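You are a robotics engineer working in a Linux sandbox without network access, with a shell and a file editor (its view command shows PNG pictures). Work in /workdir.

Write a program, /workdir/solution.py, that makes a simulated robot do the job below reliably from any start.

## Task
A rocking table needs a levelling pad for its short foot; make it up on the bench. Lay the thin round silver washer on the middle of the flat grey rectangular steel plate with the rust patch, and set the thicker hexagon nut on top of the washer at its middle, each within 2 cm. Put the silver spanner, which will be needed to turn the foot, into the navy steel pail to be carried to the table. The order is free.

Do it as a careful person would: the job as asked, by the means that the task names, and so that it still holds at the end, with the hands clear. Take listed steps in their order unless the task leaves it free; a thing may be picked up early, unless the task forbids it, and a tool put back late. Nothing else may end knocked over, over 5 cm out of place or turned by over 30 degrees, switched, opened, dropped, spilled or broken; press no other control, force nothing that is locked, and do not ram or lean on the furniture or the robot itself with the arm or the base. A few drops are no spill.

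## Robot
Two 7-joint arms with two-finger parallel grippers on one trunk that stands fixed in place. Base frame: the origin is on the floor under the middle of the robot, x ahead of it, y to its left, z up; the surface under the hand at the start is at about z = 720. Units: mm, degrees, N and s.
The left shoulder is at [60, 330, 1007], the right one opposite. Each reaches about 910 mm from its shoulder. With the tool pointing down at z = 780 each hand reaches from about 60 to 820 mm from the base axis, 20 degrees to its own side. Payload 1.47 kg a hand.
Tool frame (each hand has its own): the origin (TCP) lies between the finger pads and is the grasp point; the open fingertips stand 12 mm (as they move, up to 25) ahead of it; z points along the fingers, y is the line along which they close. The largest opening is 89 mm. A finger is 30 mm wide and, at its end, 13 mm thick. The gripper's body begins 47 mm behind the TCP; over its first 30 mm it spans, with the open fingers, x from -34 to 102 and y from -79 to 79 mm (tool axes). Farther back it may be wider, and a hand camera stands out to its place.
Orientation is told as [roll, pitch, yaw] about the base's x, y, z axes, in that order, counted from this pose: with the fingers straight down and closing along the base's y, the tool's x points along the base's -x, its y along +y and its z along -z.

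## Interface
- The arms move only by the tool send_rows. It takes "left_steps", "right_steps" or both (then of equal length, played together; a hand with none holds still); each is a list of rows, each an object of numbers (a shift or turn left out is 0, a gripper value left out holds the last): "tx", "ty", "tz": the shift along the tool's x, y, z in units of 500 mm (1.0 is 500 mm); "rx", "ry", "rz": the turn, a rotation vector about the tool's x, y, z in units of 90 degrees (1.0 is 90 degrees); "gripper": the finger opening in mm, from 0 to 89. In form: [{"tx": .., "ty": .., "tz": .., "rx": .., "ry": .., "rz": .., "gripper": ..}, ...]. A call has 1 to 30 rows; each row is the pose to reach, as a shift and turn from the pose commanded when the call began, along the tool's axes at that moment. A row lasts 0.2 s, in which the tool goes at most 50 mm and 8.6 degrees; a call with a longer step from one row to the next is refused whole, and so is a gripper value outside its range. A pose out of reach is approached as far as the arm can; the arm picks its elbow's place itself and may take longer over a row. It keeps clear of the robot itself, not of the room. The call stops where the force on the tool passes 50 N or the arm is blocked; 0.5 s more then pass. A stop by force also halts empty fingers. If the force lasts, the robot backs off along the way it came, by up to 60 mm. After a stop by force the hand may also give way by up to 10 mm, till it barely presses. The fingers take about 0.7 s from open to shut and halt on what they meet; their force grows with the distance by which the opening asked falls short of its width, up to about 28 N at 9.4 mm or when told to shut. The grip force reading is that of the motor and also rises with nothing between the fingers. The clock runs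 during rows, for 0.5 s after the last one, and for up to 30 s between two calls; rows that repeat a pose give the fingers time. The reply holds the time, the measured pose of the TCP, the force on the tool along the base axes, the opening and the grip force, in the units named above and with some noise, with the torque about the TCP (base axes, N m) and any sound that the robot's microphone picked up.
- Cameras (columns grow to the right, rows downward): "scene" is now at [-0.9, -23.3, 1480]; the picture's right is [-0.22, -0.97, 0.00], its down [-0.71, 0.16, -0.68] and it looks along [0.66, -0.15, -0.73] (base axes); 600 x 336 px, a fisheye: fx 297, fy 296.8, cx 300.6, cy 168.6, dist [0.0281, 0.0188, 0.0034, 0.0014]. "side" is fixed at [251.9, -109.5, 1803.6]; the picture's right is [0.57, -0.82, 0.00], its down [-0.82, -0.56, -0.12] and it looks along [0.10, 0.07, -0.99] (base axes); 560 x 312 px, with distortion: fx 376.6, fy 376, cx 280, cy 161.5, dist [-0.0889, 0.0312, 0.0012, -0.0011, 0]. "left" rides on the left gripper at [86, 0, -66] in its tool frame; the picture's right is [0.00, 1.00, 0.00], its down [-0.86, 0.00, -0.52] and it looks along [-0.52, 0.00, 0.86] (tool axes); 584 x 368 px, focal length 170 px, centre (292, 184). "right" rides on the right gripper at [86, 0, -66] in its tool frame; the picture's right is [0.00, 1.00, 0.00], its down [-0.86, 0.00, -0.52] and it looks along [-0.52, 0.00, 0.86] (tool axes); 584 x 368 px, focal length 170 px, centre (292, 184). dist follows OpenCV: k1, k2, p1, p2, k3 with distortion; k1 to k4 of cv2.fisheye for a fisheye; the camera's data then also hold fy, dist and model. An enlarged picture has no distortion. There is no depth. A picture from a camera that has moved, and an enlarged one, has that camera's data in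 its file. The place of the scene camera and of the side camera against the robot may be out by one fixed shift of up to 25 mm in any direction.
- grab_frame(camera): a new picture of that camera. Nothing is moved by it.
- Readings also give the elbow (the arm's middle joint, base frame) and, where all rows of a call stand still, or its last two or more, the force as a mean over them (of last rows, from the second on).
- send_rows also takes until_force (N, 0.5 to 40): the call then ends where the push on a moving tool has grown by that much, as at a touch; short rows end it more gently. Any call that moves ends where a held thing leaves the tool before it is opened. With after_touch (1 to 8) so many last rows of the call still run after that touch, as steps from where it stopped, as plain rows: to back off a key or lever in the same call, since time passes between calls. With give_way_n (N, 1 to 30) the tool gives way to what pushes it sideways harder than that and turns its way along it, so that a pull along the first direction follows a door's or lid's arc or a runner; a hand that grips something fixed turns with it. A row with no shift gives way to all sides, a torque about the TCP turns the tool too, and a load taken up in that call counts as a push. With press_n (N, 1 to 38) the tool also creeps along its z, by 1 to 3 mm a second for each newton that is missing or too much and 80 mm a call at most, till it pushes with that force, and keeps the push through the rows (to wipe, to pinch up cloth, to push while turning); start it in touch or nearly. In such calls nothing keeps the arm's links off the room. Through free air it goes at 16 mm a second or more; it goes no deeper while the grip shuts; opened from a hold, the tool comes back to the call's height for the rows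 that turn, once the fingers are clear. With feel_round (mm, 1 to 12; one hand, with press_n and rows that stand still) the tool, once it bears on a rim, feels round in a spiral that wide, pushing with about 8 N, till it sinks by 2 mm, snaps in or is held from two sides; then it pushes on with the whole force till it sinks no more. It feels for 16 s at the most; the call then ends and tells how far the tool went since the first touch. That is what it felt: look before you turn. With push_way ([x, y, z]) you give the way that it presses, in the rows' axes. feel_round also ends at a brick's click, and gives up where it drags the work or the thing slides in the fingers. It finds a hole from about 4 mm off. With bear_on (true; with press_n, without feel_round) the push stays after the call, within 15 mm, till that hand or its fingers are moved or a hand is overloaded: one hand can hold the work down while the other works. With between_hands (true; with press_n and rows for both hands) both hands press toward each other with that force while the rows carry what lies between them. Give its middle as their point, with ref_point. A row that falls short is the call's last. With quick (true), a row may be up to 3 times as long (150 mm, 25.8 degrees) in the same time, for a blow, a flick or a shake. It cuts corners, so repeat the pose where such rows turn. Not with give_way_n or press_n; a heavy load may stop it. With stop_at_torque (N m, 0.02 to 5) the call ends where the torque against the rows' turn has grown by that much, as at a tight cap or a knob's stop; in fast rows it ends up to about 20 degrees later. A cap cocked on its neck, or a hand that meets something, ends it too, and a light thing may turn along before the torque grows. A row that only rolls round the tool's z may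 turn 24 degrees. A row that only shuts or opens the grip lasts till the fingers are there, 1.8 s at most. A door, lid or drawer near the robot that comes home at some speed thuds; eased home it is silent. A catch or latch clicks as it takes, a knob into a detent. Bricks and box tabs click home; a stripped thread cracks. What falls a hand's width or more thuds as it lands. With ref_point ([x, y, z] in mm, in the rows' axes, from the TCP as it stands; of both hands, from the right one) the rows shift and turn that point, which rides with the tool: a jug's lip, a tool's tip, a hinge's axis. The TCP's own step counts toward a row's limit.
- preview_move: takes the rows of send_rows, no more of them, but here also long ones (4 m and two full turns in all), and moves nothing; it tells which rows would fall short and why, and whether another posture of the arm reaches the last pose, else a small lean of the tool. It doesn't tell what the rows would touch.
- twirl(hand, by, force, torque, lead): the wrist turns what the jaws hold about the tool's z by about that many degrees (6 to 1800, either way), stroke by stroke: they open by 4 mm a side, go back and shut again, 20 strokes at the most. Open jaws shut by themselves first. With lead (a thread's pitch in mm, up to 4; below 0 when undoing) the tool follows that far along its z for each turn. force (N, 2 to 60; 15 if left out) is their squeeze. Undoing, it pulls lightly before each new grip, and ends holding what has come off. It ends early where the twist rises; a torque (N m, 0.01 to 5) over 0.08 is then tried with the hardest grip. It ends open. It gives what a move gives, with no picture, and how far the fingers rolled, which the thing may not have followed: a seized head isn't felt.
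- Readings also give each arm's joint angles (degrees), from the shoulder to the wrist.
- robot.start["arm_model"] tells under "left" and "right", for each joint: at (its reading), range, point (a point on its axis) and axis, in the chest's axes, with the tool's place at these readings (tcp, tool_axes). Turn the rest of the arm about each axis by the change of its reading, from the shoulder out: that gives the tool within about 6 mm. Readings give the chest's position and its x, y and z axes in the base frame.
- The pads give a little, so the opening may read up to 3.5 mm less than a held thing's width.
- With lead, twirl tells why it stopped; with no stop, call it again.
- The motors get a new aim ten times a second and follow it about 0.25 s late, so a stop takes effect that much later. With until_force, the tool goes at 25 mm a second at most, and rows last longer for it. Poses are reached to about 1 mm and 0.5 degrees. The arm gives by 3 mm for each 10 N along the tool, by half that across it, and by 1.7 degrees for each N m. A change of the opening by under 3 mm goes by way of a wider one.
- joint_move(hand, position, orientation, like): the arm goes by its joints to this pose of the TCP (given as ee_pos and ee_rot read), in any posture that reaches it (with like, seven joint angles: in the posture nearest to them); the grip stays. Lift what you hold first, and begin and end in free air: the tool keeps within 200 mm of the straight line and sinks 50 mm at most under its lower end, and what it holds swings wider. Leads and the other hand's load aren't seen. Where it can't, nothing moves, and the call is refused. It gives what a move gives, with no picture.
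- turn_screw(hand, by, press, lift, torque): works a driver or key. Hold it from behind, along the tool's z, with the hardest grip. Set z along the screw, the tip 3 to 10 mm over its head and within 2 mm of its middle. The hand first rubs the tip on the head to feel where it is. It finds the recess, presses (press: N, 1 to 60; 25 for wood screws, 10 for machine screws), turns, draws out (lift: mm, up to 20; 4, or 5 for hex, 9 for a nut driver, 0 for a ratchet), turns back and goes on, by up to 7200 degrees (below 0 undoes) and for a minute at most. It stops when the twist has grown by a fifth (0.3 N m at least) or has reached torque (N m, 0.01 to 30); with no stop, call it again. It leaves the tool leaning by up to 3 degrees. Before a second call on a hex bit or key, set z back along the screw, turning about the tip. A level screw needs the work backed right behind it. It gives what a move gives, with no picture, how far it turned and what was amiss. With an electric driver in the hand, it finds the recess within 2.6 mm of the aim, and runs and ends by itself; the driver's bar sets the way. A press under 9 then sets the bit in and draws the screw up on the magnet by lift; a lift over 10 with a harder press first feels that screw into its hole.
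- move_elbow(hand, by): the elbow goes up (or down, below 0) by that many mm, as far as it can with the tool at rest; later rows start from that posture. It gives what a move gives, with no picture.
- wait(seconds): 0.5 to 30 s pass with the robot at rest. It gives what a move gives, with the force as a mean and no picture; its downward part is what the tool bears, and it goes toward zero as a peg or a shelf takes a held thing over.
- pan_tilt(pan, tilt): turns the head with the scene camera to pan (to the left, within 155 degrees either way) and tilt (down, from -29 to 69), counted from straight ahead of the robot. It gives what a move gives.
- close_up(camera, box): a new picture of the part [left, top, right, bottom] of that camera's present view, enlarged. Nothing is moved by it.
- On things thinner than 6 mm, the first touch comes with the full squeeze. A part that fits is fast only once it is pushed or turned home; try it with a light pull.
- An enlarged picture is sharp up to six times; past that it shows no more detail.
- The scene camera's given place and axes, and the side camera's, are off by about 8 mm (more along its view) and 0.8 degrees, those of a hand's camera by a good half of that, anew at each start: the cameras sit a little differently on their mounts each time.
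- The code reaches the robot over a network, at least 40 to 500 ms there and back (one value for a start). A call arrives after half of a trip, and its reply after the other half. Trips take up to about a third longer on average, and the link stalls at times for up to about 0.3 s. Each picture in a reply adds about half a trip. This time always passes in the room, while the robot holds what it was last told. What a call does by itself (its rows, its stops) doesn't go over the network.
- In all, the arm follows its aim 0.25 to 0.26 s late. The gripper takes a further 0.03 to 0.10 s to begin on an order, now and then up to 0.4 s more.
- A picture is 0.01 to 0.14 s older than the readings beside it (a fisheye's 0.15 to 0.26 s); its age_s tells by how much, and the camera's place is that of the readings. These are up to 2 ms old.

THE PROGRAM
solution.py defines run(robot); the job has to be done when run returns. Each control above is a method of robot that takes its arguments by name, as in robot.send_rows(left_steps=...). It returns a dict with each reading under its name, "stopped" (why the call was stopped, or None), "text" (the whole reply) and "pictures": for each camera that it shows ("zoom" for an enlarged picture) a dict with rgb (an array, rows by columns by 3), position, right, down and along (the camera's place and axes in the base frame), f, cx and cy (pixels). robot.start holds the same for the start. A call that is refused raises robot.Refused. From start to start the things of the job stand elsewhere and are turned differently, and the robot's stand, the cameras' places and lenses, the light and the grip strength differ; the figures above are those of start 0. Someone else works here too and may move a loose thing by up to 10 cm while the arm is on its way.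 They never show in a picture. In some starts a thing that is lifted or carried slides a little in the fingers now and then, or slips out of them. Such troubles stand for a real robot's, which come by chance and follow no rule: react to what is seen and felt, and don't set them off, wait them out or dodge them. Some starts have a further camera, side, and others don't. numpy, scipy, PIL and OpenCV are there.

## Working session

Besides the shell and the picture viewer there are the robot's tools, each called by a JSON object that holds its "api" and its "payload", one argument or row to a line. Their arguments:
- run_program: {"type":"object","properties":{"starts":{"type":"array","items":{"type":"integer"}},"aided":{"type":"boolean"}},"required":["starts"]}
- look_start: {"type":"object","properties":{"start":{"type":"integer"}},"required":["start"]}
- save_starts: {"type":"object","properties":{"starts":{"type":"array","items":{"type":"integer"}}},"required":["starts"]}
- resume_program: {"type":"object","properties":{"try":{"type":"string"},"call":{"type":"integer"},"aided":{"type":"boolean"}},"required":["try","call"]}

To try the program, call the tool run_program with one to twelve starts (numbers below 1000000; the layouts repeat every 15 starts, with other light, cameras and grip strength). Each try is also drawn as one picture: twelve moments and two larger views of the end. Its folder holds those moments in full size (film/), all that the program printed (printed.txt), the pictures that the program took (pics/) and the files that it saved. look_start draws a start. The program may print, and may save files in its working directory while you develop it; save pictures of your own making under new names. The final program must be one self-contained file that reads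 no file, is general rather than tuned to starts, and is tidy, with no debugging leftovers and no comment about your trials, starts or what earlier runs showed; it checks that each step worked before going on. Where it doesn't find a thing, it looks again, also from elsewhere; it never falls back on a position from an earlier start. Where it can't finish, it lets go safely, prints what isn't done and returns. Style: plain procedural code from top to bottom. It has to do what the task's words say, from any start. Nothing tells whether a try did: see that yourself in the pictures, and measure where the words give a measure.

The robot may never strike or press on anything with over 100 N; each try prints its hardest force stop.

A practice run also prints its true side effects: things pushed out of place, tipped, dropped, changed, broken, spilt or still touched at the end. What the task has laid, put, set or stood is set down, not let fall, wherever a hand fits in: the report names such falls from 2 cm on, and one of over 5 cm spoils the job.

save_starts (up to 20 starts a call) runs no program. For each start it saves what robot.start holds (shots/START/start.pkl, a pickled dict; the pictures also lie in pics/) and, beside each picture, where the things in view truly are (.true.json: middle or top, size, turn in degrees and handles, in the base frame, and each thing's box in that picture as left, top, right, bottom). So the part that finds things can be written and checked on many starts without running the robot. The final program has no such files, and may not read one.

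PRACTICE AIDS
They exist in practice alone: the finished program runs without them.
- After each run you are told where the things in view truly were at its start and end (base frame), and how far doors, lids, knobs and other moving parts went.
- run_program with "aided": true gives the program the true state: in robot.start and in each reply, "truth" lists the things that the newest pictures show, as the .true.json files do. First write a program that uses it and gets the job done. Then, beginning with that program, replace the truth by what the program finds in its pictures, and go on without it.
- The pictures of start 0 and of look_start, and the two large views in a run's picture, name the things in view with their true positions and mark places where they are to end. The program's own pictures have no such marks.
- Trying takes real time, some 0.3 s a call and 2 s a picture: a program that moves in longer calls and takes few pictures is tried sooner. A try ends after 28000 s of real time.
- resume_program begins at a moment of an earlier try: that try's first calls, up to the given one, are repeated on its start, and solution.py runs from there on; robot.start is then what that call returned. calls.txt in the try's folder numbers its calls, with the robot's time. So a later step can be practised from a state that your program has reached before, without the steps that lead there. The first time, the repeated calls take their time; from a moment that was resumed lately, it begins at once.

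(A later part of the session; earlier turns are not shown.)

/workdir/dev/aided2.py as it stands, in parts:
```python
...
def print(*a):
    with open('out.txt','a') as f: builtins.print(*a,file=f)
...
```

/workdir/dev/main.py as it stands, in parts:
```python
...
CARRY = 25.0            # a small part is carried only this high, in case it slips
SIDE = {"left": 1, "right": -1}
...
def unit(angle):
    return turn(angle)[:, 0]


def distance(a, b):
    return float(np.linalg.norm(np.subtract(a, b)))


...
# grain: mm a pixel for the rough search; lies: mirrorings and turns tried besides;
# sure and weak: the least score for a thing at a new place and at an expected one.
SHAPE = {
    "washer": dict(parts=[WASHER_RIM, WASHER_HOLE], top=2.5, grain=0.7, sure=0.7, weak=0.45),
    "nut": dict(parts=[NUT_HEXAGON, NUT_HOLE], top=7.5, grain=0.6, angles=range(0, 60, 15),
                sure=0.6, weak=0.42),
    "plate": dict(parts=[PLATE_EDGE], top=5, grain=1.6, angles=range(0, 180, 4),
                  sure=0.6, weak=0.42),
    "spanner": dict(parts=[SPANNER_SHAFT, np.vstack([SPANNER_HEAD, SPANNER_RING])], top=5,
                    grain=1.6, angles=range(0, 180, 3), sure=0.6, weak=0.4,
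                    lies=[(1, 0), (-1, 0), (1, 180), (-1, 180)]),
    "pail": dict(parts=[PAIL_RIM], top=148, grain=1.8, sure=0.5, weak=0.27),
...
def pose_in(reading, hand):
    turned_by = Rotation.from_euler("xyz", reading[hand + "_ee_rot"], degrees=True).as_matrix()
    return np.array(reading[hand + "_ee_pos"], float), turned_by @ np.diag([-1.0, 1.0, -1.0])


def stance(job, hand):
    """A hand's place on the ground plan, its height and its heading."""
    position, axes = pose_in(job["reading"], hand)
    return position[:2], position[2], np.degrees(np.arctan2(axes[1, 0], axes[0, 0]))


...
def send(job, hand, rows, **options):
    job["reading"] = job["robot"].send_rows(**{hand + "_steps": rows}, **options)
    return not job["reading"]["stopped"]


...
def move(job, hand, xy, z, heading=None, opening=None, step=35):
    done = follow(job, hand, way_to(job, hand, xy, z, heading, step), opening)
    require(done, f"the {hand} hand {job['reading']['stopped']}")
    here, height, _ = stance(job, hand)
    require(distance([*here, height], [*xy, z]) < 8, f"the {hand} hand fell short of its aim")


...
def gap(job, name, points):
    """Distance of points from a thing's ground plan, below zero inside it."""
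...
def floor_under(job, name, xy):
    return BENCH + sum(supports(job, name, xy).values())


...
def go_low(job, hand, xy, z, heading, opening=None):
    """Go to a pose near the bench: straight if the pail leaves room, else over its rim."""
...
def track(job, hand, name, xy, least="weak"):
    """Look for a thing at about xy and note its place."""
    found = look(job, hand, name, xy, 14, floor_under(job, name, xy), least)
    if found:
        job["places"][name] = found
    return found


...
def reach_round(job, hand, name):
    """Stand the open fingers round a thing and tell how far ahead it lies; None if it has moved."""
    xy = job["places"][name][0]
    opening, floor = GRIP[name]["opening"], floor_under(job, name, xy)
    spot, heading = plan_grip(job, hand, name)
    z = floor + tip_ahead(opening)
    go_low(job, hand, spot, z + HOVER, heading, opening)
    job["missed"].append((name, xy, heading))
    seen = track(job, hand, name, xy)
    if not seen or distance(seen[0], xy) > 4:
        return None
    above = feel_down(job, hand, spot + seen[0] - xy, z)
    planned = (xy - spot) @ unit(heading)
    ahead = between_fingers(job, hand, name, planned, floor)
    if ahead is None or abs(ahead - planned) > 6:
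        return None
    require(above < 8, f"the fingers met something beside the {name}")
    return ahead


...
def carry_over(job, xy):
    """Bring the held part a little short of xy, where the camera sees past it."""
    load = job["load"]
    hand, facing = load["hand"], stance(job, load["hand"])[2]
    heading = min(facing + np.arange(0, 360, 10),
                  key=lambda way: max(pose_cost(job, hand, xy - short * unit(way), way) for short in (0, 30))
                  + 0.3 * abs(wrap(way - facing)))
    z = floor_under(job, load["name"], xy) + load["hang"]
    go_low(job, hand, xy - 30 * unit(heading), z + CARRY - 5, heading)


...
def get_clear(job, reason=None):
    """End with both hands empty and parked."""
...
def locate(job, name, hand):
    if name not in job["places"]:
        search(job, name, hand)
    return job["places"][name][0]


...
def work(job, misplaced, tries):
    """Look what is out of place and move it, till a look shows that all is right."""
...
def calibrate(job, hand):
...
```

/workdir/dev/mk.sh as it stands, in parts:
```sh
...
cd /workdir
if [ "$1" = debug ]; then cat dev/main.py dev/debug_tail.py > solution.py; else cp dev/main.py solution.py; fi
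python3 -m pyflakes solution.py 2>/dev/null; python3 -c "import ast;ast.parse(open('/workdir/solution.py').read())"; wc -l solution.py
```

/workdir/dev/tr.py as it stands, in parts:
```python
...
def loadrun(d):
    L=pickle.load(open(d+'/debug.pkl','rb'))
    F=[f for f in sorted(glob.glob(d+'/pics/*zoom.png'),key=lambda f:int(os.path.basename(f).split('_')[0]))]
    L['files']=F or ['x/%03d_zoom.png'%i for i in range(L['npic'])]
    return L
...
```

```bash
cd /workdir; python3 dev/q2.py 'runs/016_*' 2>&1 | grep -E "held|check_base"; python3 dev/q6.py 'runs/016_*'; python3 dev/tr.py runs/016_start35 180 215; python3 dev/tr.py runs/016_start33 0 340 | grep -v " pic " | awk '{print $1,$2,$3,$4,$5,$6,$NF}' | head -120
```

```text
('held nut', 'between_fingers', 'hover') 6 score min 0.50 (016_start32:154) p10 0.53 med 0.56 err med 0.4 max 1.8 (016_start33:193)
('held nut', 'between_fingers', 'low') 7 score min 0.49 (016_start32:149) p10 0.54 med 0.67 err med 0.4 max 1.2 (016_start32:149)
('held spanner', 'between_fingers', 'high') 6 score min 0.50 (016_start32:076) p10 0.65 med 0.88 err med 1.0 max 5.0 (016_start32:076)
('held spanner', 'between_fingers', 'hover') 3 score min 0.76 (016_start32:070) p10 0.77 med 0.80 err med 0.6 max 1.0 (016_start32:070)
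    ABSENT ('held spanner', 'between_fingers', 'low') 1 score max 0.05 (016_start32:049)
('held spanner', 'between_fingers', 'low') 10 score min 0.81 (016_start36:053) p10 0.82 med 0.86 err med 0.8 max 1.5 (016_start33:112)
('held washer', 'between_fingers', 'hover') 3 score min 0.64 (016_start37:151) p10 0.68 med 0.84 err med 0.7 max 0.8 (016_start37:151)
('held washer', 'between_fingers', 'low') 10 score min 0.86 (016_start35:114) p10 0.88 med 0.97 err med 0.6 max 0.9 (016_start37:145)
('pail', 'check_base', 'high') 6 score min 0.43 (016_start36:058) p10 0.49 med 0.57 err med 1.0 max 1.6 (016_start37:078)
('plate', 'check_base', 'hover') 3 score min 0.72 (016_start36:132) p10 0.72 med 0.73 err med 0.4 max 0.7 (016_start37:150)
('plate', 'check_base', 'low') 3 score min 0.74 (016_start35:113) p10 0.76 med 0.81 err med 0.5 max 0.8 (016_start35:113)
('washer', 'check_base', 'hover') 6 score min 0.84 (016_start36:157) p10 0.84 med 0.86 err med 0.6 max 1.0 (016_start35:163)
016_start32 MOVED spanner [ 327. -261.]->[ 324. -310.] d=50 turn -13 gaps {'pail': 154}
016_start32 MOVED spanner [ 322. -309.]->[437. -77.] d=259 turn 58 gaps {'pail': -96}
016_start33 MOVED spanner [268. -28.]->[323. -19.] d=56 turn -10 gaps {'pail': 105}
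016_start33 MOVED spanner [323. -19.]->[ 468. -164.] d=205 turn -105 gaps {'pail': -99}
016_start34 MOVED spanner [ 383. -310.]->[ 545. -165.] d=217 turn 118 gaps {'pail': -99}
016_start34 MOVED washer [435. 169.]->[533. 187.] d=100 turn 0 gaps {'pail': 251, 'spanner': 322, 'plate': 64, 'nut': 220}
016_start35 SLIP t=194 left at [446. 105. 773.] from [306. 116. 772.] ['move', 'go_low']
016_start35 MOVED spanner [ 354. -145.]->[ 603. -159.] d=249 turn 75 gaps {'pail': -99}
016_start35 MOVED nut [306. 116.]->[360. 113.] d=54 turn 2 gaps {'pail': 263, 'spanner': 328, 'plate': 50, 'washer': 98}
016_start36 SLIP t=177 left at [357. 199. 769.] from [357. 199. 745.] ['move', 'pick']
016_start36 MOVED spanner [ 304. -196.]->[ 601. -132.] d=304 turn -157 gaps {'pail': -99}
016_start37 MOVED spanner [ 294. -210.]->[615. -76.] d=348 turn -29 gaps {'pail': -99}
103 180.7 l [273 146 932] [  0   0 138] w 35.2 f 0.1 F [ 0 -1  0] move<fly<seen_from_above 
104 180.7 pic 126 look<track<seen_from_above  [nut 0.88 @[305.9 115.3] 9 true [306. 116. 724.] -172]
105 182.8 l [306 115 797] [  0   0 129] w 29.0 f 0.0 F [0 0 0] move<go_low<reach_round 
106 182.8 pic 129 look<track<reach_round  [nut 0.79 @[305.7 115.7] 7 true [306. 116. 724.] -172]
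107 185.3 l [306 116 755] [  0   0 129] w 29.0 f 0.0 F [0 1 0] feel_down<reach_round<pick 
108 187.6 l [306 115 745] [  0   0 129] w 29.0 f 0.0 F [0 0 1] feel_down<reach_round<pick stopped in row 8 (left hand): the force on the tool changed by as much
109 187.6 pic 132 look<between_fingers<reach_round  [held nut 0.57 @[305.6 115.5] -53 true [306. 116. 724.] -172]
110 190.7 l [305 116 747] [  0   0 129] w 16.0 f 26.4 F [ 0 -1  0] stack<put_in_place<work 
111 192.1 l [306 116 772] [  0   0 129] w 16.0 f 26.6 F [0 1 0] move<pick<stack 
112 194.3 l [446 105 773] [  0   0 129] w 6.1 f 0.1 F [-1  0  0] move<go_low<carry_over stopped in row 6 (left hand): the held thing left the tool; the comman
113 195.7 l [446 105 773] [  0   0 129] w 17.0 f 0.0 F [ 0 -1 -1] put_back<back_off<get_clear 
114 197.2 l [445 105 799] [  0   0 129] w 17.0 f 0.0 F [0 0 0] move<let_go<put_back 
115 199.2 l [446 106 935] [  0   0 129] w 17.0 f 0.1 F [0 0 0] move<rise<park 
116 201.7 l [ 319  379 1017] [   0    0 -169] w 17.0 f 0.0 F [0 0 0] move<park<back_off 
117 204.9 l [429 107 935] [  0   0 148] w 36.0 f 0.0 F [0 0 2] move<fly<seen_from_above 
118 204.9 pic 143 look<track<seen_from_above  [plate 0.95 @[465.5  82.9] 161 true [466.  84. 722.] -19]
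119 204.9 pic 144 look<part_to_stack<work  [nut hole 0.37 @[468.1  80.4] 0 true [359. 114. 724.] -171]
120 204.9 pic 145 look<part_to_stack<work  [washer 0.93 @[465.3  81.7] 0 true [465.  83. 726.] 16]
121 206.7 l [406 128 936] [  0   0 150] w 36.0 f 0.0 F [ 0  0 -1] move<fly<seen_from_above 
122 206.7 pic 147 look<track<seen_from_above  [nut 0.07 @[458.7 117. ] 6 true [359. 114. 724.] -171]
123 206.7 pic 148 find<pick<stack 
124 206.7 pic 149 look<likely_places<find  [nut 0.86 @[359.1 113. ] 10 true [359. 114. 724.] -171]
125 206.7 pic 150 look<likely_places<find  [nut 0.26 @[463.4  82.6] 44 true [359. 114. 724.] -171]
126 206.7 pic 151 look<likely_places<find  [nut 0.26 @[463.4  82.6] 38 true [359. 114. 724.] -171]
127 210.7 l [324 139 934] [  0   0 144] w 36.0 f 0.2 F [-1  1 -1] move<fly<seen_from_above 
128 210.7 pic 153 look<track<seen_from_above  [nut 0.88 @[359.5 113.2] 9 true [359. 114. 724.] -171]
129 212.7 l [357 113 796] [  0   0 129] w 29.1 f 0.0 F [0 1 0] move<go_low<reach_round 
130 212.7 pic 155 look<track<reach_round  [nut 0.80 @[359.3 113.5] 9 true [359. 114. 724.] -171]
1 5.1 r [ 341 -328 move<park<fly
2 6.5 r [ 320 -381 move<park<fly
3 8.1 l [ 401 150 move<fly<measure_mount
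5 10.9 l [379 220 948] move<fly<measure_mount
7 14.2 l [401 101 961] move<fly<measure_mount
9 20.3 l [ 320 381 move<park<fly
10 25.3 r [ 387 -185 move<fly<measure_mount
11 26.7 r [ 400 -150 move<fly<measure_mount
13 29.6 r [ 381 -219 move<fly<measure_mount
15 32.6 r [ 398 -101 move<fly<measure_mount
17 38.0 r [ 480 -131 move<fly<search
21 39.9 r [ 426 -182 move<fly<seen_from_above
23 40.9 r [ 425 -182 move<fly<seen_from_above
26 44.5 r [ 480 -130 move<fly<search
31 64.5 r [ 480 -129 move<fly<search
36 76.7 r [ 480 -130 move<fly<search
38 82.5 r [ 480 -130 move<fly<search
43 94.7 r [ 480 -130 move<fly<search
48 106.7 r [ 480 -130 move<fly<search
53 118.3 r [ 480 -130 move<fly<search
58 133.1 r [ 321 -380 move<park<fly
59 136.2 l [ 482 129 move<fly<search
64 158.5 l [ 318 382 move<park<fly
65 161.8 r [ 242 -64 move<fly<seen_from_above
67 165.5 r [242 -67 934] move<fly<seen_from_above
69 170.5 r [290 -47 795] move<go_low<reach_round
71 174.9 r [291 -47 935] move<rise<fly
72 177.8 r [243 -65 936] move<fly<seen_from_above
78 189.1 r [292 -55 934] move<fly<seen_from_above
80 193.6 r [343 -41 795] move<go_low<reach_round
82 197.5 r [342 -42 756] feel_down<reach_round<pick
83 199.7 r [341 -42 745] muc
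85 203.6 r [341 -42 745] stow_spanner<put_in_place<work
86 204.9 r [340 -42 770] move<pick<stow_spanner
88 208.5 r [ 341 -42 move<rise<stow_spanner
89 212.1 r [ 440 -175 move<stow_spanner<put_in_place
90 213.6 r [ 437 -176 move<stow_spanner<put_in_place
93 214.9 r [ 439 -177 move<stow_spanner<put_in_place
94 222.0 r [ 442 -177 feel_down<stow_spanner<put_in_place
95 224.1 r [ 440 -176 muc
96 225.5 r [ 440 -176 stow_spanner<put_in_place<work
97 226.8 r [ 440 -175 move<let_go<stow_spanner
98 229.0 r [ 439 -176 move<rise<fly
99 230.2 r [ 426 -182 move<fly<seen_from_above
102 234.5 r [ 318 -377 move<park<fly
103 236.8 l [ 479 129 move<fly<search
108 251.9 l [ 397 184 move<fly<seen_from_above
110 253.7 l [396 184 936] move<fly<seen_from_above
114 256.1 l [ 479 130 move<fly<search
119 270.2 l [ 282 200 move<fly<seen_from_above
121 272.5 l [ 480 132 move<fly<search
126 277.5 l [ 324 348 move<fly<seen_from_above
128 278.8 l [324 348 934] move<fly<seen_from_above
130 280.8 l [372 353 795] move<go_low<reach_round
132 283.1 l [369 352 756] feel_down<reach_round<pick
133 285.3 l [370 351 744] much
135 288.6 l [371 352 745] stack<put_in_place<work
136 290.1 l [369 352 769] move<pick<stack
137 292.3 l [407 166 767] move<go_low<carry_over
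140 294.2 l [438 166 763] move<set_down<stack
141 296.7 l [438 165 750] muc
142 298.1 l [438 165 750] set_down<stack<put_in_place
143 299.5 l [437 165 776] move<let_go<set_down
144 301.6 l [438 165 934] move<rise<fly
145 303.0 l [397 183 934] move<fly<seen_from_above
149 305.3 l [283 204 935] move<fly<seen_from_above
151 307.4 l [321 179 797] move<go_low<reach_round
153 309.8 l [320 180 754] feel_down<reach_round<pick
154 312.0 l [322 180 745] much
156 315.1 l [321 181 747] stack<put_in_place<work
157 316.5 l [322 181 772] move<pick<stack
158 318.1 l [408 171 776] move<go_low<carry_over
161 319.6 l [437 166 766] move<set_down<stack
162 321.9 l [438 166 754] much
163 323.3 l [438 166 754] set_down<stack<put_in_place
164 324.6 l [438 166 778] move<let_go<set_down
165 326.8 l [437 167 936] move<rise<fly
166 327.8 l [396 182 936] move<fly<seen_from_above
170 330.6 l [ 320 382 move<park<back_off
```

View /workdir/runs/016_start35/film.png

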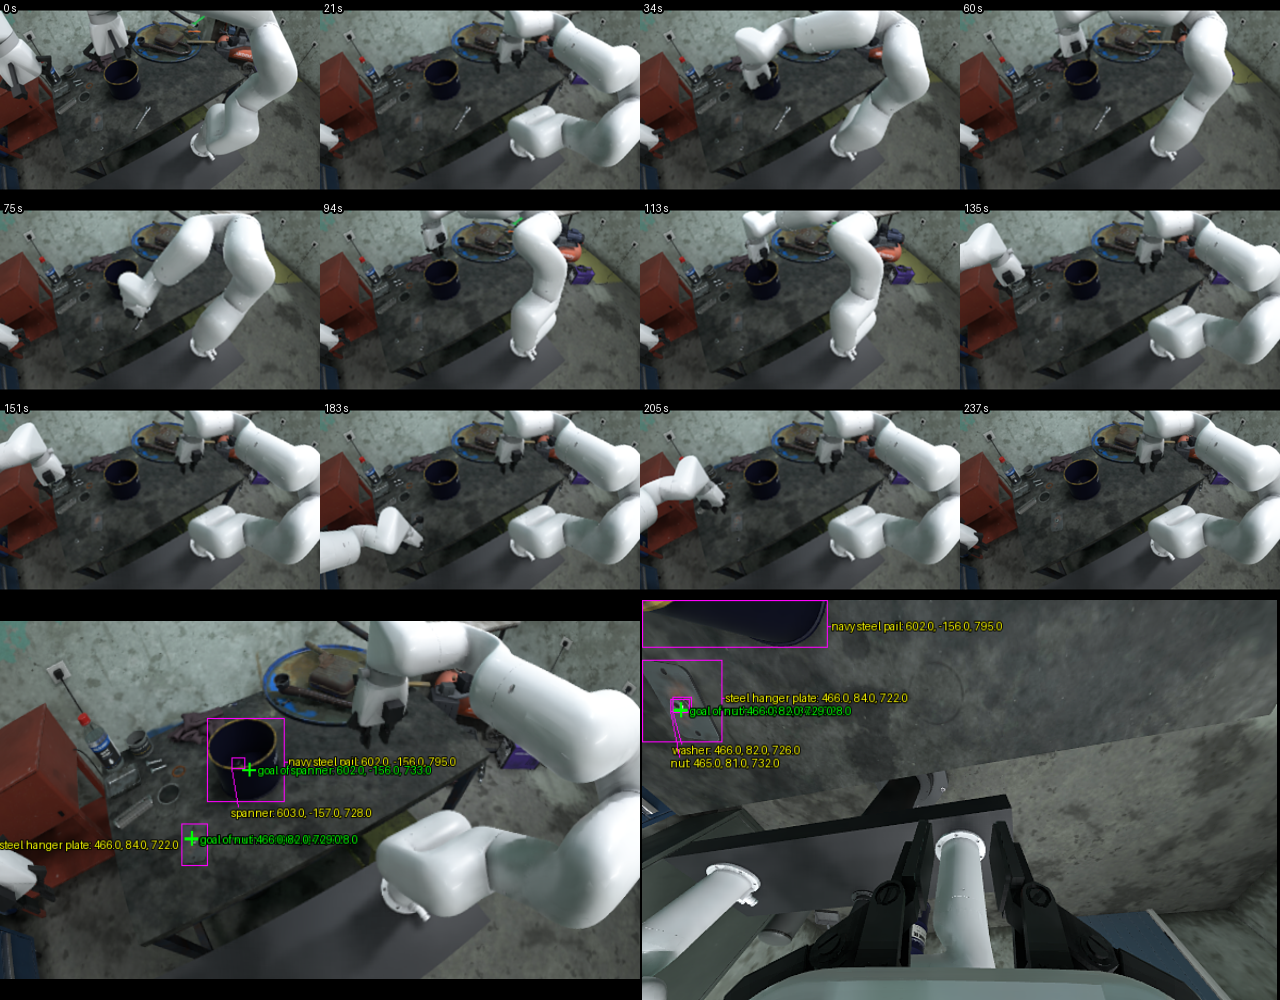

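```bash
cd /workdir; ls runs | awk -F_ '{print $1}' | uniq -c | tr '\n' ' '; grep -H -i -E "slip|left the tool" runs/*/printed.txt | cut -c1-170; python3 dev/q6.py 'runs/013_*' 'runs/014_*' 2>&1| grep SLIP; python3 dev/tr.py runs/016_start37 75 100
```

```text
      1 002       1 003       1 004       1 005       1 006       7 007       7 008       3 009       3 010      12 011       1 012       8 013      12 014      12 015       6 016 runs/005_start0/printed.txt:44.6 move left [421.  155.  796.9] 0 err [  1.5  -0.5 -41.6] 0.1 [0.1, 0.1] 0.0 22.7 [0.3, -1.0, 2.1] [ 15  13  10 143  -5  24  30] stopped in
runs/006_start0/printed.txt:16.3 move left [351.  204.  774.9] 0 err [  0.7   1.  -20.1] -0.1 [-0.4, 0.2] 0.0 22.5 [-0.8, -0.3, 0.8] [  6   1  17 160  -2  19  25] stopped
runs/006_start0/printed.txt:37.1 move left [352.  200.  774.7] 0 err [  0.3  -0.5 -23.9] 0.1 [0.0, 0.1] 0.0 23.0 [-0.9, 0.0, 0.1] [  6   2  18 160  -2  18  26] stopped in
runs/010_start1/printed.txt:At 157 s: the left hand stopped in row 4 (left hand): the held thing left the tool; the commanded pose is now the measured one
runs/010_start2/printed.txt:At 501 s: the washer slipped out
runs/011_start10/printed.txt:At 95 s: the right hand stopped in row 11 (right hand): the held thing left the tool; the commanded pose is now the measured one
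runs/011_start10/printed.txt:At 138 s: the right hand stopped in row 9 (right hand): the held thing left the tool; the commanded pose is now the measured one
runs/013_start2/printed.txt:At 104 s: the right hand stopped in row 9 (right hand): the held thing left the tool; the commanded pose is now the measured one.
runs/014_start20/printed.txt:At 73 s: the right hand stopped in row 11 (right hand): the held thing left the tool; the commanded pose is now the measured one.
runs/014_start22/printed.txt:At 65 s: the spanner slipped out on lifting.
runs/014_start22/printed.txt:At 92 s: the right hand stopped in row 5 (right hand): the held thing left the tool; the commanded pose is now the measured one.
runs/014_start26/printed.txt:At 169 s: the nut slipped out on lifting.
runs/015_start0/printed.txt:At 129 s: the washer slipped out.
runs/016_start35/printed.txt:At 194 s: the left hand stopped in row 6 (left hand): the held thing left the tool; the commanded pose is now the measured one.
runs/016_start36/printed.txt:At 177 s: the left hand stopped in row 4 (left hand): the held thing left the tool; the commanded pose is now the measured one.
runs/016_start37/printed.txt:At 88 s: the spanner slipped out on lifting.
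013_start2 SLIP t=104 right at [ 296. -257.  920.] from [ 295. -255.  794.] ['move', 'rise']
014_start20 SLIP t=73 right at [ 340. -118.  957.] from [ 340. -119.  795.] ['move', 'rise']
014_start22 SLIP t=92 right at [ 277. -243.  795.] from [ 277. -243.  745.] ['move', 'pick']
34 75.8 r [ 280 -233  796] [   0    0 -123] w 27.6 f 0.0 F [1 1 1] move<go_low<reach_round 
35 75.8 pic 045 look<track<reach_round  [spanner 0.75 @[ 296.7 -209.8] 57 true [ 298. -208.  724.] 57]
36 80.3 r [ 281 -234  756] [   0    0 -123] w 27.6 f 0.0 F [0 0 0] feel_down<reach_round<pick 
37 82.4 r [ 281 -236  745] [   0    0 -123] w 27.6 f 0.1 F [ 0 -1  0] feel_down<reach_round<pick stopped in row 8 (right hand): the force on the tool changed by as muc
38 82.4 pic 049 look<between_fingers<reach_round  [held spanner 0.86 @[ 297.1 -208.5] 57 true [ 298. -208.  724.] 57]
39 86.4 r [ 282 -235  745] [   0    0 -123] w 13.0 f 28.0 F [-1 -1  3] stow_spanner<put_in_place<work 
40 87.8 r [ 281 -236  770] [   0    0 -123] w 13.0 f 0.0 F [-1  0 -1] move<pick<stow_spanner 
41 89.3 r [ 281 -235  770] [   0    0 -123] w 24.1 f 0.0 F [0 0 0] put_back<back_off<get_clear 
42 90.7 r [ 281 -235  795] [   0    0 -123] w 24.1 f 0.2 F [-1 -1  0] move<let_go<put_back 
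43 92.9 r [ 281 -235  936] [   0    0 -123] w 24.1 f 0.0 F [0 0 0] move<rise<park 
44 95.5 r [ 319 -381 1013] [  0   0 169] w 24.1 f 0.2 F [0 0 1] move<park<back_off 
45 98.3 r [ 573  -93 1016] [   0    0 -156] w 35.9 f 0.1 F [0 0 0] move<fly<seen_from_above 
46 98.3 pic 059 look<track<seen_from_above  [pail 0.79 @[614.3 -76.4] 0 true [616. -76. 795.] 87]
47 98.3 pic 060 look<spanner_to_stow<work  [spanner 0.06 @[588.3 -96.3] 137 true [ 296. -208.  724.] 55]
```

```bash
cd /workdir; python3 - <<'E'
s=open('dev/main.py').read()
def rep(a,b):
    global s
    assert s.count(a)==1,(s.count(a),a)
    s=s.replace(a,b)
rep('''# sure and weak: the least score for a thing at a new place and at an expected one.
''','''# sure, weak and faint: the least score for a thing at a new place, at an expected one,
# and at one where it has only just been seen.
''')
rep('''top=2.5, grain=0.7, sure=0.7, weak=0.45),''','''top=2.5, grain=0.7,
                   sure=0.7, weak=0.45, faint=0.3),''')
rep('''                sure=0.6, weak=0.42),
    "plate"''','''                sure=0.52, weak=0.4, faint=0.25),
    "plate"''')
rep('''sure=0.6, weak=0.4,
                    lies''','''sure=0.6, weak=0.4, faint=0.3,
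                    lies''')
rep('''    seen = track(job, hand, name, xy)
    if not seen or distance(seen[0], xy) > 4:''','''    seen = track(job, hand, name, xy, "faint")
    if not seen or distance(seen[0], xy) > 4:''')
rep('''    go_low(job, hand, xy - 30 * unit(heading), z + CARRY - 5, heading)''','''    go_low(job, hand, xy - 30 * unit(heading), z + CARRY - 5, heading)''')
open('dev/main.py','w').write(s)
E
cat > dev/scen_carry.py <<'E'


_carry = carry_over
_left = {"washer": 1, "nut": 2}
def carry_over(job, xy):
    load = job["load"]; name, hand = load["name"], load["hand"]
    if _left[name] and gap(job, "plate", xy) < 0:
        _left[name] -= 1
        rng = np.random.default_rng(int(job["reading"]["time"] * 1000 + job["reading"]["left_ee_pos"][0] * 100))
        here, z, h = stance(job, hand)
        way = (xy - here) / distance(xy, here)
        want = rng.uniform(-22, 10)
        pts = np.array([here + way * d for d in np.arange(-60, distance(xy, here))])
        p = pts[np.argmin(np.abs(gap(job, "plate", pts) - want))]
        z = floor_under(job, name, xy) + load["hang"] + CARRY - 5
        move(job, hand, p - 25 * way, z, h)
        w = job["reading"][hand + "_width"]
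        position, axes = pose_in(job["reading"], hand)
        rows = []
        for i, g in enumerate([None, w + 12, w + 12, w + 12]):
            sh = axes.T @ np.r_[way * 18 * (i + 1), 0] / 500
            rows.append(dict(tx=float(sh[0]), ty=float(sh[1]), tz=float(sh[2]), **({"gripper": g} if g else {})))
        send(job, hand, rows)
        raise RuntimeError(f"STAGED drop of {name}, gap {want:.0f}")
    _carry(job, xy)
def run(robot):
    job = dict(robot=robot, reading=robot.start, places={}, load=None, missed=[], mounts={hand: np.zeros(6) for hand in SIDE})
    calibrate(job, "left"); calibrate(job, "right")
    locate(job, "pail", "right")
    print("stacked", work(job, part_to_stack, 14))
    get_clear(job)
E
cat dev/main.py dev/scen_carry.py dev/debug_tail.py > solution.py; python3 -m pyflakes solution.py
```

```text
python3.13: No module named pyflakes
```

{"api": "run_program", "payload": {
  "starts": [0,1,3,4,5,6,8,9,10,12,13,14],
  "aided": true
}}

```text
start 0: the program ran to its end; ended at 251 s after 179 calls; force stops 0; side effects: clamp nut tipped; picture: runs/017_start0/film.png
truly, at the start (base frame, mm): washer middle [351.0, 204.0, 721.0], turned 10.0 degrees; steel hanger plate middle [388.0, 15.0, 722.0], turned -35.0 degrees; nut middle [278.0, 15.0, 724.0], turned 176.0 degrees; spanner middle [302.0, -127.0, 724.0], turned 8.0 degrees; navy steel pail middle [620.0, -181.0, 795.0], turned -7.0 degrees
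truly, at the end (base frame, mm): washer middle [388.0, 16.0, 726.0], turned 5.0 degrees; steel hanger plate middle [389.0, 16.0, 722.0], turned -36.0 degrees; nut middle [388.0, 14.0, 732.0], turned -66.0 degrees; spanner middle [302.0, -127.0, 724.0], turned 8.0 degrees; navy steel pail middle [620.0, -181.0, 795.0], turned -7.0 degrees
At 97 s: STAGED drop of washer, gap -12.
At 171 s: STAGED drop of nut, gap 3.
At 204 s: STAGED drop of nut, gap 1.
The washer is 1 mm off the plate's middle, the nut 2 mm off the washer's.
stacked True

start 1: the program ran to its end; ended at 282 s after 196 calls; force stops 0; side effects: none; picture: runs/017_start1/film.png
truly, at the start (base frame, mm): washer middle [399.0, 180.0, 721.0], turned -7.0 degrees; steel hanger plate middle [475.0, 127.0, 722.0], turned -118.0 degrees; nut middle [339.0, -17.0, 724.0], turned 22.0 degrees; spanner middle [385.0, -204.0, 724.0], turned -79.0 degrees; navy steel pail middle [659.0, -185.0, 795.0], turned -72.0 degrees
truly, at the end (base frame, mm): washer middle [476.0, 128.0, 726.0], turned -12.0 degrees; steel hanger plate middle [475.0, 127.0, 722.0], turned -118.0 degrees; nut middle [475.0, 129.0, 732.0], turned 20.0 degrees; spanner middle [385.0, -204.0, 724.0], turned -79.0 degrees; navy steel pail middle [659.0, -185.0, 795.0], turned -72.0 degrees
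At 141 s: STAGED drop of washer, gap 10.
At 201 s: STAGED drop of nut, gap -12.
At 234 s: STAGED drop of nut, gap -20.
The washer is 2 mm off the plate's middle, the nut 2 mm off the washer's.
stacked True

start 3: the program ran to its end; ended at 257 s after 165 calls; force stops 1, the hardest at 50 N; side effects: none; picture: runs/017_start3/film.png
truly, at the start (base frame, mm): washer middle [370.0, 352.0, 721.0], turned -54.0 degrees; steel hanger plate middle [437.0, 166.0, 722.0], turned -70.0 degrees; nut middle [322.0, 180.0, 724.0], turned -14.0 degrees; spanner middle [268.0, -28.0, 724.0], turned 137.0 degrees; navy steel pail middle [467.0, -165.0, 795.0], turned 2.0 degrees; chrome heat shield middle [625.0, 285.0, 728.0], turned -76.0 degrees
truly, at the end (base frame, mm): washer middle [436.0, 166.0, 726.0], turned -51.0 degrees; steel hanger plate middle [437.0, 166.0, 722.0], turned -70.0 degrees; nut middle [437.0, 166.0, 732.0], turned -13.0 degrees; spanner middle [268.0, -28.0, 724.0], turned 137.0 degrees; navy steel pail middle [467.0, -165.0, 795.0], turned 2.0 degrees; chrome heat shield middle [625.0, 285.0, 728.0], turned -76.0 degrees
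At 106 s: STAGED drop of washer, gap -0.
At 173 s: STAGED drop of nut, gap -13.
At 208 s: STAGED drop of nut, gap -7.
The washer is 1 mm off the plate's middle, the nut 1 mm off the washer's.
stacked True

start 4: the program ran to its end; ended at 283 s after 164 calls; force stops 0; side effects: none; picture: runs/017_start4/film.png
truly, at the start (base frame, mm): washer middle [435.0, 169.0, 721.0], turned 175.0 degrees; steel hanger plate middle [539.0, 84.0, 722.0], turned 21.0 degrees; nut middle [336.0, 71.0, 724.0], turned 77.0 degrees; spanner middle [384.0, -310.0, 724.0], turned -99.0 degrees; navy steel pail middle [545.0, -163.0, 795.0], turned 80.0 degrees
truly, at the end (base frame, mm): washer middle [539.0, 83.0, 726.0], turned 175.0 degrees; steel hanger plate middle [539.0, 84.0, 722.0], turned 21.0 degrees; nut middle [540.0, 83.0, 732.0], turned 79.0 degrees; spanner middle [384.0, -310.0, 724.0], turned -99.0 degrees; navy steel pail middle [545.0, -163.0, 795.0], turned 80.0 degrees
At 111 s: STAGED drop of washer, gap -12.
At 182 s: STAGED drop of nut, gap -21.
At 224 s: STAGED drop of nut, gap -13.
The washer is 1 mm off the plate's middle, the nut 1 mm off the washer's.
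stacked True

start 5: the program ran to its end; ended at 540 s after 352 calls; force stops 0; side effects: clamp nut tipped; picture: runs/017_start5/film.png
truly, at the start (base frame, mm): washer middle [412.0, 233.0, 721.0], turned 16.0 degrees; steel hanger plate middle [466.0, 84.0, 722.0], turned -19.0 degrees; nut middle [306.0, 116.0, 724.0], turned -172.0 degrees; spanner middle [355.0, -145.0, 724.0], turned -56.0 degrees; navy steel pail middle [602.0, -156.0, 795.0], turned -20.0 degrees
truly, at the end (base frame, mm): washer middle [465.0, 83.0, 726.0], turned 20.0 degrees; steel hanger plate middle [466.0, 84.0, 722.0], turned -19.0 degrees; nut middle [383.0, 102.0, 728.0], turned 107.0 degrees; spanner middle [355.0, -145.0, 724.0], turned -56.0 degrees; navy steel pail middle [602.0, -156.0, 795.0], turned -20.0 degrees
At 102 s: STAGED drop of washer, gap 10.
At 169 s: STAGED drop of nut, gap 4.
At 533 s: the nut is nowhere to be seen.
stacked False

start 6: the program ran to its end; ended at 265 s after 181 calls; force stops 0; side effects: none; picture: runs/017_start6/film.png
truly, at the start (base frame, mm): washer middle [356.0, 198.0, 721.0], turned 72.0 degrees; steel hanger plate middle [410.0, 126.0, 722.0], turned 6.0 degrees; nut middle [306.0, 32.0, 724.0], turned 53.0 degrees; spanner middle [305.0, -196.0, 724.0], turned 178.0 degrees; navy steel pail middle [602.0, -133.0, 795.0], turned -145.0 degrees
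truly, at the end (base frame, mm): washer middle [411.0, 127.0, 726.0], turned 59.0 degrees; steel hanger plate middle [410.0, 126.0, 722.0], turned 6.0 degrees; nut middle [411.0, 127.0, 732.0], turned 54.0 degrees; spanner middle [305.0, -196.0, 724.0], turned 178.0 degrees; navy steel pail middle [602.0, -133.0, 795.0], turned -145.0 degrees; chrome heat shield middle [625.0, 285.0, 728.0], turned -76.0 degrees
At 120 s: STAGED drop of washer, gap 6.
At 183 s: STAGED drop of nut, gap -5.
At 216 s: STAGED drop of nut, gap -10.
The washer is 1 mm off the plate's middle, the nut 1 mm off the washer's.
stacked True

start 8: the program ran to its end; ended at 266 s after 203 calls; force stops 0; side effects: none; picture: runs/017_start8/film.png
truly, at the start (base frame, mm): washer middle [397.0, 240.0, 721.0], turned -24.0 degrees; steel hanger plate middle [471.0, 35.0, 722.0], turned 50.0 degrees; nut middle [258.0, 90.0, 724.0], turned 105.0 degrees; spanner middle [296.0, -140.0, 724.0], turned 150.0 degrees; navy steel pail middle [644.0, -184.0, 795.0], turned -84.0 degrees
truly, at the end (base frame, mm): washer middle [472.0, 34.0, 726.0], turned -20.0 degrees; steel hanger plate middle [471.0, 35.0, 722.0], turned 50.0 degrees; nut middle [471.0, 33.0, 732.0], turned 106.0 degrees; spanner middle [296.0, -140.0, 724.0], turned 150.0 degrees; navy steel pail middle [644.0, -184.0, 795.0], turned -84.0 degrees; chrome heat shield middle [625.0, 235.0, 728.0], turned -76.0 degrees
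At 125 s: STAGED drop of washer, gap 3.
At 191 s: STAGED drop of nut, gap 9.
At 221 s: STAGED drop of nut, gap -8.
The washer is 1 mm off the plate's middle, the nut 1 mm off the washer's.
stacked True

start 9: the program ran to its end; ended at 516 s after 370 calls; force stops 0; side effects: clamp nut tipped; picture: runs/017_start9/film.png
truly, at the start (base frame, mm): washer middle [376.0, 130.0, 721.0], turned -64.0 degrees; steel hanger plate middle [530.0, 105.0, 722.0], turned -115.0 degrees; nut middle [345.0, 59.0, 724.0], turned 111.0 degrees; spanner middle [418.0, -26.0, 724.0], turned 169.0 degrees; navy steel pail middle [694.0, -97.0, 795.0], turned -91.0 degrees; chrome heat shield middle [675.0, 235.0, 728.0], turned -76.0 degrees
truly, at the end (base frame, mm): washer middle [531.0, 105.0, 726.0], turned -65.0 degrees; steel hanger plate middle [530.0, 105.0, 722.0], turned -115.0 degrees; nut middle [476.0, 97.0, 728.0], turned 54.0 degrees; spanner middle [418.0, -26.0, 724.0], turned 169.0 degrees; navy steel pail middle [694.0, -97.0, 795.0], turned -91.0 degrees
At 123 s: STAGED drop of washer, gap 10.
At 156 s: the washer slipped out.
At 188 s: STAGED drop of nut, gap -2.
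At 509 s: the nut is nowhere to be seen.
stacked False

start 10: the program ran to its end; ended at 262 s after 195 calls; force stops 0; side effects: none; picture: runs/017_start10/film.png
truly, at the start (base frame, mm): washer middle [425.0, 214.0, 721.0], turned -136.0 degrees; steel hanger plate middle [559.0, 117.0, 722.0], turned 74.0 degrees; nut middle [390.0, 188.0, 724.0], turned 35.0 degrees; spanner middle [327.0, -167.0, 724.0], turned 157.0 degrees; navy steel pail middle [680.0, -208.0, 795.0], turned -101.0 degrees
truly, at the end (base frame, mm): washer middle [560.0, 116.0, 726.0], turned -134.0 degrees; steel hanger plate middle [559.0, 117.0, 722.0], turned 74.0 degrees; nut middle [561.0, 115.0, 732.0], turned 36.0 degrees; spanner middle [327.0, -167.0, 724.0], turned 157.0 degrees; navy steel pail middle [680.0, -208.0, 795.0], turned -101.0 degrees
At 124 s: STAGED drop of washer, gap -17.
At 184 s: STAGED drop of nut, gap -2.
At 217 s: STAGED drop of nut, gap -8.
The washer is 1 mm off the plate's middle, the nut 2 mm off the washer's.
stacked True

start 12: the program ran to its end; ended at 249 s after 163 calls; force stops 0; side effects: none; picture: runs/017_start12/film.png
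truly, at the start (base frame, mm): washer middle [348.0, 286.0, 721.0], turned 132.0 degrees; steel hanger plate middle [479.0, 117.0, 722.0], turned -179.0 degrees; nut middle [285.0, 132.0, 724.0], turned -87.0 degrees; spanner middle [298.0, -204.0, 724.0], turned 70.0 degrees; navy steel pail middle [511.0, -173.0, 795.0], turned -155.0 degrees
truly, at the end (base frame, mm): washer middle [477.0, 118.0, 726.0], turned 127.0 degrees; steel hanger plate middle [479.0, 117.0, 722.0], turned -179.0 degrees; nut middle [478.0, 117.0, 732.0], turned -81.0 degrees; spanner middle [298.0, -204.0, 724.0], turned 70.0 degrees; navy steel pail middle [511.0, -173.0, 795.0], turned -155.0 degrees; chrome heat shield middle [625.0, 235.0, 728.0], turned -76.0 degrees
At 104 s: STAGED drop of washer, gap -14.
At 166 s: STAGED drop of nut, gap -19.
At 200 s: STAGED drop of nut, gap -9.
The washer is 2 mm off the plate's middle, the nut 1 mm off the washer's.
stacked True

start 13: the program ran to its end; ended at 272 s after 169 calls; force stops 0; side effects: clamp nut tipped; picture: runs/017_start13/film.png
truly, at the start (base frame, mm): washer middle [326.0, 254.0, 721.0], turned -126.0 degrees; steel hanger plate middle [415.0, 203.0, 722.0], turned 101.0 degrees; nut middle [263.0, 72.0, 724.0], turned 10.0 degrees; spanner middle [325.0, -40.0, 724.0], turned 108.0 degrees; navy steel pail middle [623.0, -205.0, 795.0], turned -7.0 degrees
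truly, at the end (base frame, mm): washer middle [415.0, 202.0, 726.0], turned -126.0 degrees; steel hanger plate middle [415.0, 203.0, 722.0], turned 101.0 degrees; nut middle [416.0, 201.0, 732.0], turned -150.0 degrees; spanner middle [325.0, -40.0, 724.0], turned 108.0 degrees; navy steel pail middle [623.0, -205.0, 795.0], turned -7.0 degrees; chrome heat shield middle [625.0, 235.0, 728.0], turned -76.0 degrees
At 102 s: the left hand stopped in row 4 (left hand): the held thing left the tool; the commanded pose is now the measured one.
At 131 s: STAGED drop of washer, gap 9.
At 196 s: STAGED drop of nut, gap 4.
At 226 s: STAGED drop of nut, gap -21.
The washer is 1 mm off the plate's middle, the nut 1 mm off the washer's.
stacked True

start 14: the program ran to its end; ended at 520 s after 380 calls; force stops 0; side effects: clamp nut tipped; picture: runs/017_start14/film.png
truly, at the start (base frame, mm): washer middle [324.0, 125.0, 721.0], turned -83.0 degrees; steel hanger plate middle [468.0, 63.0, 722.0], turned 85.0 degrees; nut middle [271.0, 47.0, 724.0], turned -64.0 degrees; spanner middle [291.0, -168.0, 724.0], turned 137.0 degrees; navy steel pail middle [521.0, -148.0, 795.0], turned -43.0 degrees
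truly, at the end (base frame, mm): washer middle [468.0, 62.0, 726.0], turned -88.0 degrees; steel hanger plate middle [468.0, 63.0, 722.0], turned 85.0 degrees; nut middle [440.0, 64.0, 733.0], turned -59.0 degrees; spanner middle [291.0, -168.0, 724.0], turned 137.0 degrees; navy steel pail middle [521.0, -148.0, 795.0], turned -43.0 degrees; chrome heat shield middle [625.0, 235.0, 728.0], turned -76.0 degrees
At 94 s: STAGED drop of washer, gap -11.
At 152 s: STAGED drop of nut, gap -11.
At 184 s: STAGED drop of nut, gap -1.
At 514 s: the nut is nowhere to be seen.
stacked False
```

```bash
cd /workdir; python3 - <<'E'
import sys;sys.path.insert(0,'dev')
from tr import *
L=loadrun('runs/017_start3')
for i,c in enumerate(L['calls']):
    if c.get('stopped') and 'changed by as' not in c['stopped']: print(i+1,c['time'],c['stopped'],c['stack'],c['opts'])
E
python3 dev/tr.py runs/017_start3 106 135; python3 dev/tr.py runs/017_start9 123 160
```

```text
55 100.6 stopped in row 5 (left hand): the force on the tool passed its limit at 50 N (the readings are from after the stop); the commanded pose is now the measured one ['send', 'pick', 'stack', 'put_in_place', 'work', 'run', 'run'] {'left_steps': (9, {'tz': 0.002, 'gripper': 20})}
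59 107.5 l [432 178 771] [  0   0 180] w 46.5 f 0.0 F [ 1  0 -1] put_back<back_off<get_clear 
60 109.1 l [431 179 796] [  0   0 180] w 46.5 f 0.1 F [ 1 -1  0] move<let_go<put_back 
61 111.4 l [433 177 935] [  0   0 180] w 46.5 f 0.1 F [ 0 -2 -1] move<rise<park 
62 113.8 l [ 319  382 1016] [   0    0 -169] w 46.5 f 0.1 F [0 0 0] move<park<back_off 
63 116.1 l [396 184 935] [  0   0 156] w 36.3 f 0.1 F [1 1 0] move<fly<seen_from_above 
64 116.1 pic 080 look<track<seen_from_above  [plate 0.94 @[436.3 165.1] 110 true [437. 166. 722.] -70]
65 116.1 pic 081 look<part_to_stack<work  [nut hole 0.15 @[414.5 143. ] 0 true [322. 180. 724.] -14]
66 116.1 pic 082 look<part_to_stack<work  [washer 0.03 @[438.9 156.9] 0 true [406. 233. 721.] -51]
67 119.3 l [389 194 936] [  0   0 158] w 36.3 f 0.1 F [0 0 0] move<fly<seen_from_above 
68 119.3 pic 084 look<track<seen_from_above  [washer 0.02 @[426.6 174.7] 0 true [406. 233. 721.] -51]
69 119.3 pic 085 find<pick<stack 
70 119.3 pic 087 look<likely_places<find  [washer 0.95 @[405.1 232.2] 0 true [406. 233. 721.] -51]
71 119.3 pic 088 look<likely_places<find  [washer 0.35 @[321.  181.6] 0 true [406. 233. 721.] -51]
72 119.3 pic 089 look<likely_places<find  [washer 0.37 @[321.1 178.1] 0 true [406. 233. 721.] -51]
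73 123.4 l [360 245 934] [  0   0 164] w 36.3 f 0.1 F [-1  1  0] move<fly<seen_from_above 
74 123.4 pic 091 look<track<seen_from_above  [washer 0.97 @[405.2 232.1] 0 true [406. 233. 721.] -51]
75 126.5 l [404 238 793] [  0   0 110] w 36.3 f 0.1 F [ 0 -1  0] move<go_low<reach_round 
76 126.5 pic 093 look<track<reach_round  [washer 0.95 @[405.  232.3] 0 true [406. 233. 721.] -51]
77 129.4 l [402 240 756] [  0   0 110] w 36.3 f 0.1 F [ 0 -2  0] feel_down<reach_round<pick 
78 131.9 l [403 239 745] [  0   0 110] w 36.3 f 0.5 F [-1  1  1] feel_down<reach_round<pick stopped in row 8 (left hand): the force on the tool changed by as much
79 131.9 pic 097 look<between_fingers<reach_round  [held washer 0.96 @[405.4 232.2] -70 true [406. 233. 721.] -51]
91 124.3 l [529 104 769] [  0   0 150] w 47.3 f 0.2 F [ 0 -1  0] put_back<back_off<get_clear 
92 125.8 l [529 104 797] [  0   0 150] w 47.3 f 0.2 F [0 0 0] move<let_go<put_back 
93 127.8 l [528 106 933] [  0   0 150] w 47.3 f 0.1 F [0 0 0] move<rise<park 
94 131.4 l [ 322  379 1016] [   0    0 -169] w 47.3 f 0.0 F [ 0  0 -1] move<park<back_off 
95 134.6 l [488 124 935] [  0   0 154] w 35.9 f 0.0 F [0 0 0] move<fly<seen_from_above 
96 134.6 pic 115 look<track<seen_from_above  [plate 0.94 @[530.3 105. ] 65 true [530. 105. 722.] -115]
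97 134.6 pic 116 look<part_to_stack<work  [nut hole 0.15 @[509.7 127.4] 0 true [345.  59. 724.] 111]
98 134.6 pic 117 look<part_to_stack<work  [washer 0.03 @[526.2  97.5] 0 true [485. 112. 724.] -68]
99 137.3 l [489 124 935] [  0   0 154] w 35.9 f 0.1 F [0 0 0] move<fly<seen_from_above 
100 137.3 pic 119 look<track<seen_from_above  [washer 0.03 @[526.4  97.2] 0 true [485. 112. 724.] -68]
101 137.3 pic 120 find<pick<stack 
102 137.3 pic 121 look<likely_places<find  [washer 0.71 @[484.6 111.7] 0 true [485. 112. 724.] -68]
103 137.3 pic 122 look<likely_places<find  [washer 0.72 @[484.6 111.7] 0 true [485. 112. 724.] -68]
104 139.5 l [446 132 936] [  0   0 153] w 35.9 f 0.1 F [0 0 0] move<fly<seen_from_above 
105 139.5 pic 124 look<track<seen_from_above  [washer 0.80 @[484.5 112.1] 0 true [485. 112. 724.] -68]
106 141.6 l [478 114 794] [  0   0 160] w 35.9 f 0.1 F [1 0 0] move<go_low<reach_round 
107 141.6 pic 126 look<track<reach_round  [washer 0.61 @[483.6 112.1] 0 true [485. 112. 724.] -68]
108 144.0 l [477 115 755] [  0   0 160] w 35.9 f 0.1 F [0 0 0] feel_down<reach_round<pick 
109 145.8 l [477 115 749] [  0   0 160] w 35.9 f 0.0 F [0 1 0] feel_down<reach_round<pick stopped in row 6 (left hand): the force on the tool changed by as much
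110 145.8 pic 130 look<between_fingers<reach_round  [held washer 0.56 @[483.  112.2] -20 true [485. 112. 724.] -68]
111 148.7 l [477 114 748] [  0   0 160] w 23.4 f 8.3 F [ 0  0 -1] stack<put_in_place<work 
112 150.1 l [477 114 773] [  0   0 160] w 23.4 f 8.3 F [-1 -1  0] move<pick<stack 
113 151.1 l [502 116 773] [  0   0 160] w 23.4 f 8.3 F [ 0 -1  0] move<go_low<carry_over 
114 151.1 pic 134 look<track<check_base  [plate 0.92 @[530.1 105.1] 66 true [530. 105. 722.] -115]
115 151.1 pic 135 look<between_fingers<measure_load  [held washer 0.38 @[507.  114.4] -20 true [510. 113. 749.] -68]
116 153.1 l [525 107 764] [  0   0 160] w 23.4 f 8.1 F [1 0 1] move<set_down<stack 
117 155.9 l [524 106 753] [  0   0 160] w 20.6 f 1.5 F [-1  0  5] feel_down<set_down<stack stopped in row 11 (left hand): the force on the tool changed by as muc
118 157.8 l [523 106 753] [  0   0 160] w 31.3 f 0.0 F [0 0 0] put_back<back_off<get_clear 
119 159.2 l [522 108 776] [  0   0 160] w 31.3 f 0.0 F [1 0 0] move<let_go<put_back 
```

```bash
cd /workdir; python3 dev/tr.py runs/017_start3 88 106; python3 - <<'E'
import sys;sys.path.insert(0,'dev')
from tr import *
import glob
# force at the end of the closing call in all picks
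for d in sorted(glob.glob('runs/01[3467]_*')):
    L=loadrun(d);o=[]
    for i,c in enumerate(L['calls']):
        if c['call']=='send_rows' and c['stack'][:2]==['send','pick']:
            h='left' if 'left_steps' in c['opts'] else 'right'
            o.append(f"{c[h+'_width']:.0f}:{c[h+'_contact_force'][2]:.0f}"+('!' if c['stopped'] else ''))
    print(d[5:],*o)
E
```

```text
48 89.1 l [325 348 935] [   0    0 -176] w 36.6 f 0.1 F [1 0 0] move<fly<seen_from_above 
49 89.1 pic 061 look<track<seen_from_above  [washer 0.97 @[369.5 351.5] 0 true [370. 352. 721.] -54]
50 91.7 l [368 351 794] [   0    0 -180] w 36.6 f 0.1 F [0 1 0] move<go_low<reach_round 
51 91.7 pic 063 look<track<reach_round  [washer 0.98 @[369.4 351.6] 0 true [370. 352. 721.] -54]
52 95.4 l [370 352 755] [  0   0 180] w 36.6 f 0.0 F [0 0 0] feel_down<reach_round<pick 
53 97.8 l [370 352 745] [  0   0 180] w 36.6 f 0.0 F [0 0 0] feel_down<reach_round<pick stopped in row 8 (left hand): the force on the tool changed by as much
54 97.8 pic 067 look<between_fingers<reach_round  [held washer 0.98 @[369.7 351.4] -0 true [370. 352. 721.] -54]
55 100.6 l [371 352 745] [  0   0 180] w 23.6 f 5.8 F [-2  0  4] stack<put_in_place<work stopped in row 5 (left hand): the force on the tool passed its limit a
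56 102.2 l [372 351 770] [  0   0 180] w 23.6 f 5.7 F [ 0 -1  0] move<pick<stack 
57 103.9 l [408 246 770] [  0   0 180] w 23.6 f 5.8 F [ 0 -1  1] move<carry_over<stack 
58 105.8 l [432 178 771] [  0   0 180] w 35.1 f 0.1 F [0 1 0] stack<put_in_place<work 
013_start1 13:3 23:3 16:-0
013_start10 13:3 24:6 16:0
013_start11 13:1 24:6 16:-1
013_start14 13:5 23:2 16:0
013_start2 13:1 13:4 24:7 16:0
013_start4 13:2 23:3 16:-0
013_start6 13:10 23:5 16:-0
013_start8 13:2 24:5 16:0
014_start20 13:4 13:3 24:3 16:0
014_start21 13:4 24:5 17:1
014_start22 13:4 13:4 13:4 23:6 16:-0
014_start23 13:3 23:6 16:0
014_start24 13:2 24:6 16:0
014_start25 13:4 24:5 16:0
014_start26 13:6 24:3 16:0 16:-0
014_start27 13:3 23:8 16:-0
014_start28 13:4 24:8 16:0
014_start29 13:5 23:6 16:1
014_start30 13:4 24:6 16:1
014_start31 13:0 23:6 16:-0
016_start32 13:4 24:5 16:0
016_start33 13:3 24:4 16:-1
016_start34 13:3 24:5 16:-1
016_start35 13:3 24:4 16:0 16:0
016_start36 13:-1 24:6 23:6 16:-1
016_start37 13:3 13:4 23:3 16:0
017_start0 24:4 23:6 16:0 16:-0 16:0
017_start1 23:6 24:4 16:1 16:1 16:0
017_start10 24:3 24:4 16:-0 16:0 16:0
017_start12 24:8 23:4 16:0 16:-0 16:0
017_start13 23:3 23:9 23:2 16:0 16:-1 17:1
017_start14 23:6 24:3 16:0 16:1
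017_start3 24:4! 23:6 16:-1 16:0 16:0
017_start4 23:2 24:4 16:0 16:-1 16:-1
017_start5 24:6 24:6 16:0
017_start6 24:8 24:6 16:-1 16:-0 16:1
017_start8 24:6 24:5 16:-0 16:0 16:0
017_start9 24:6 23:-1 16:-0
```

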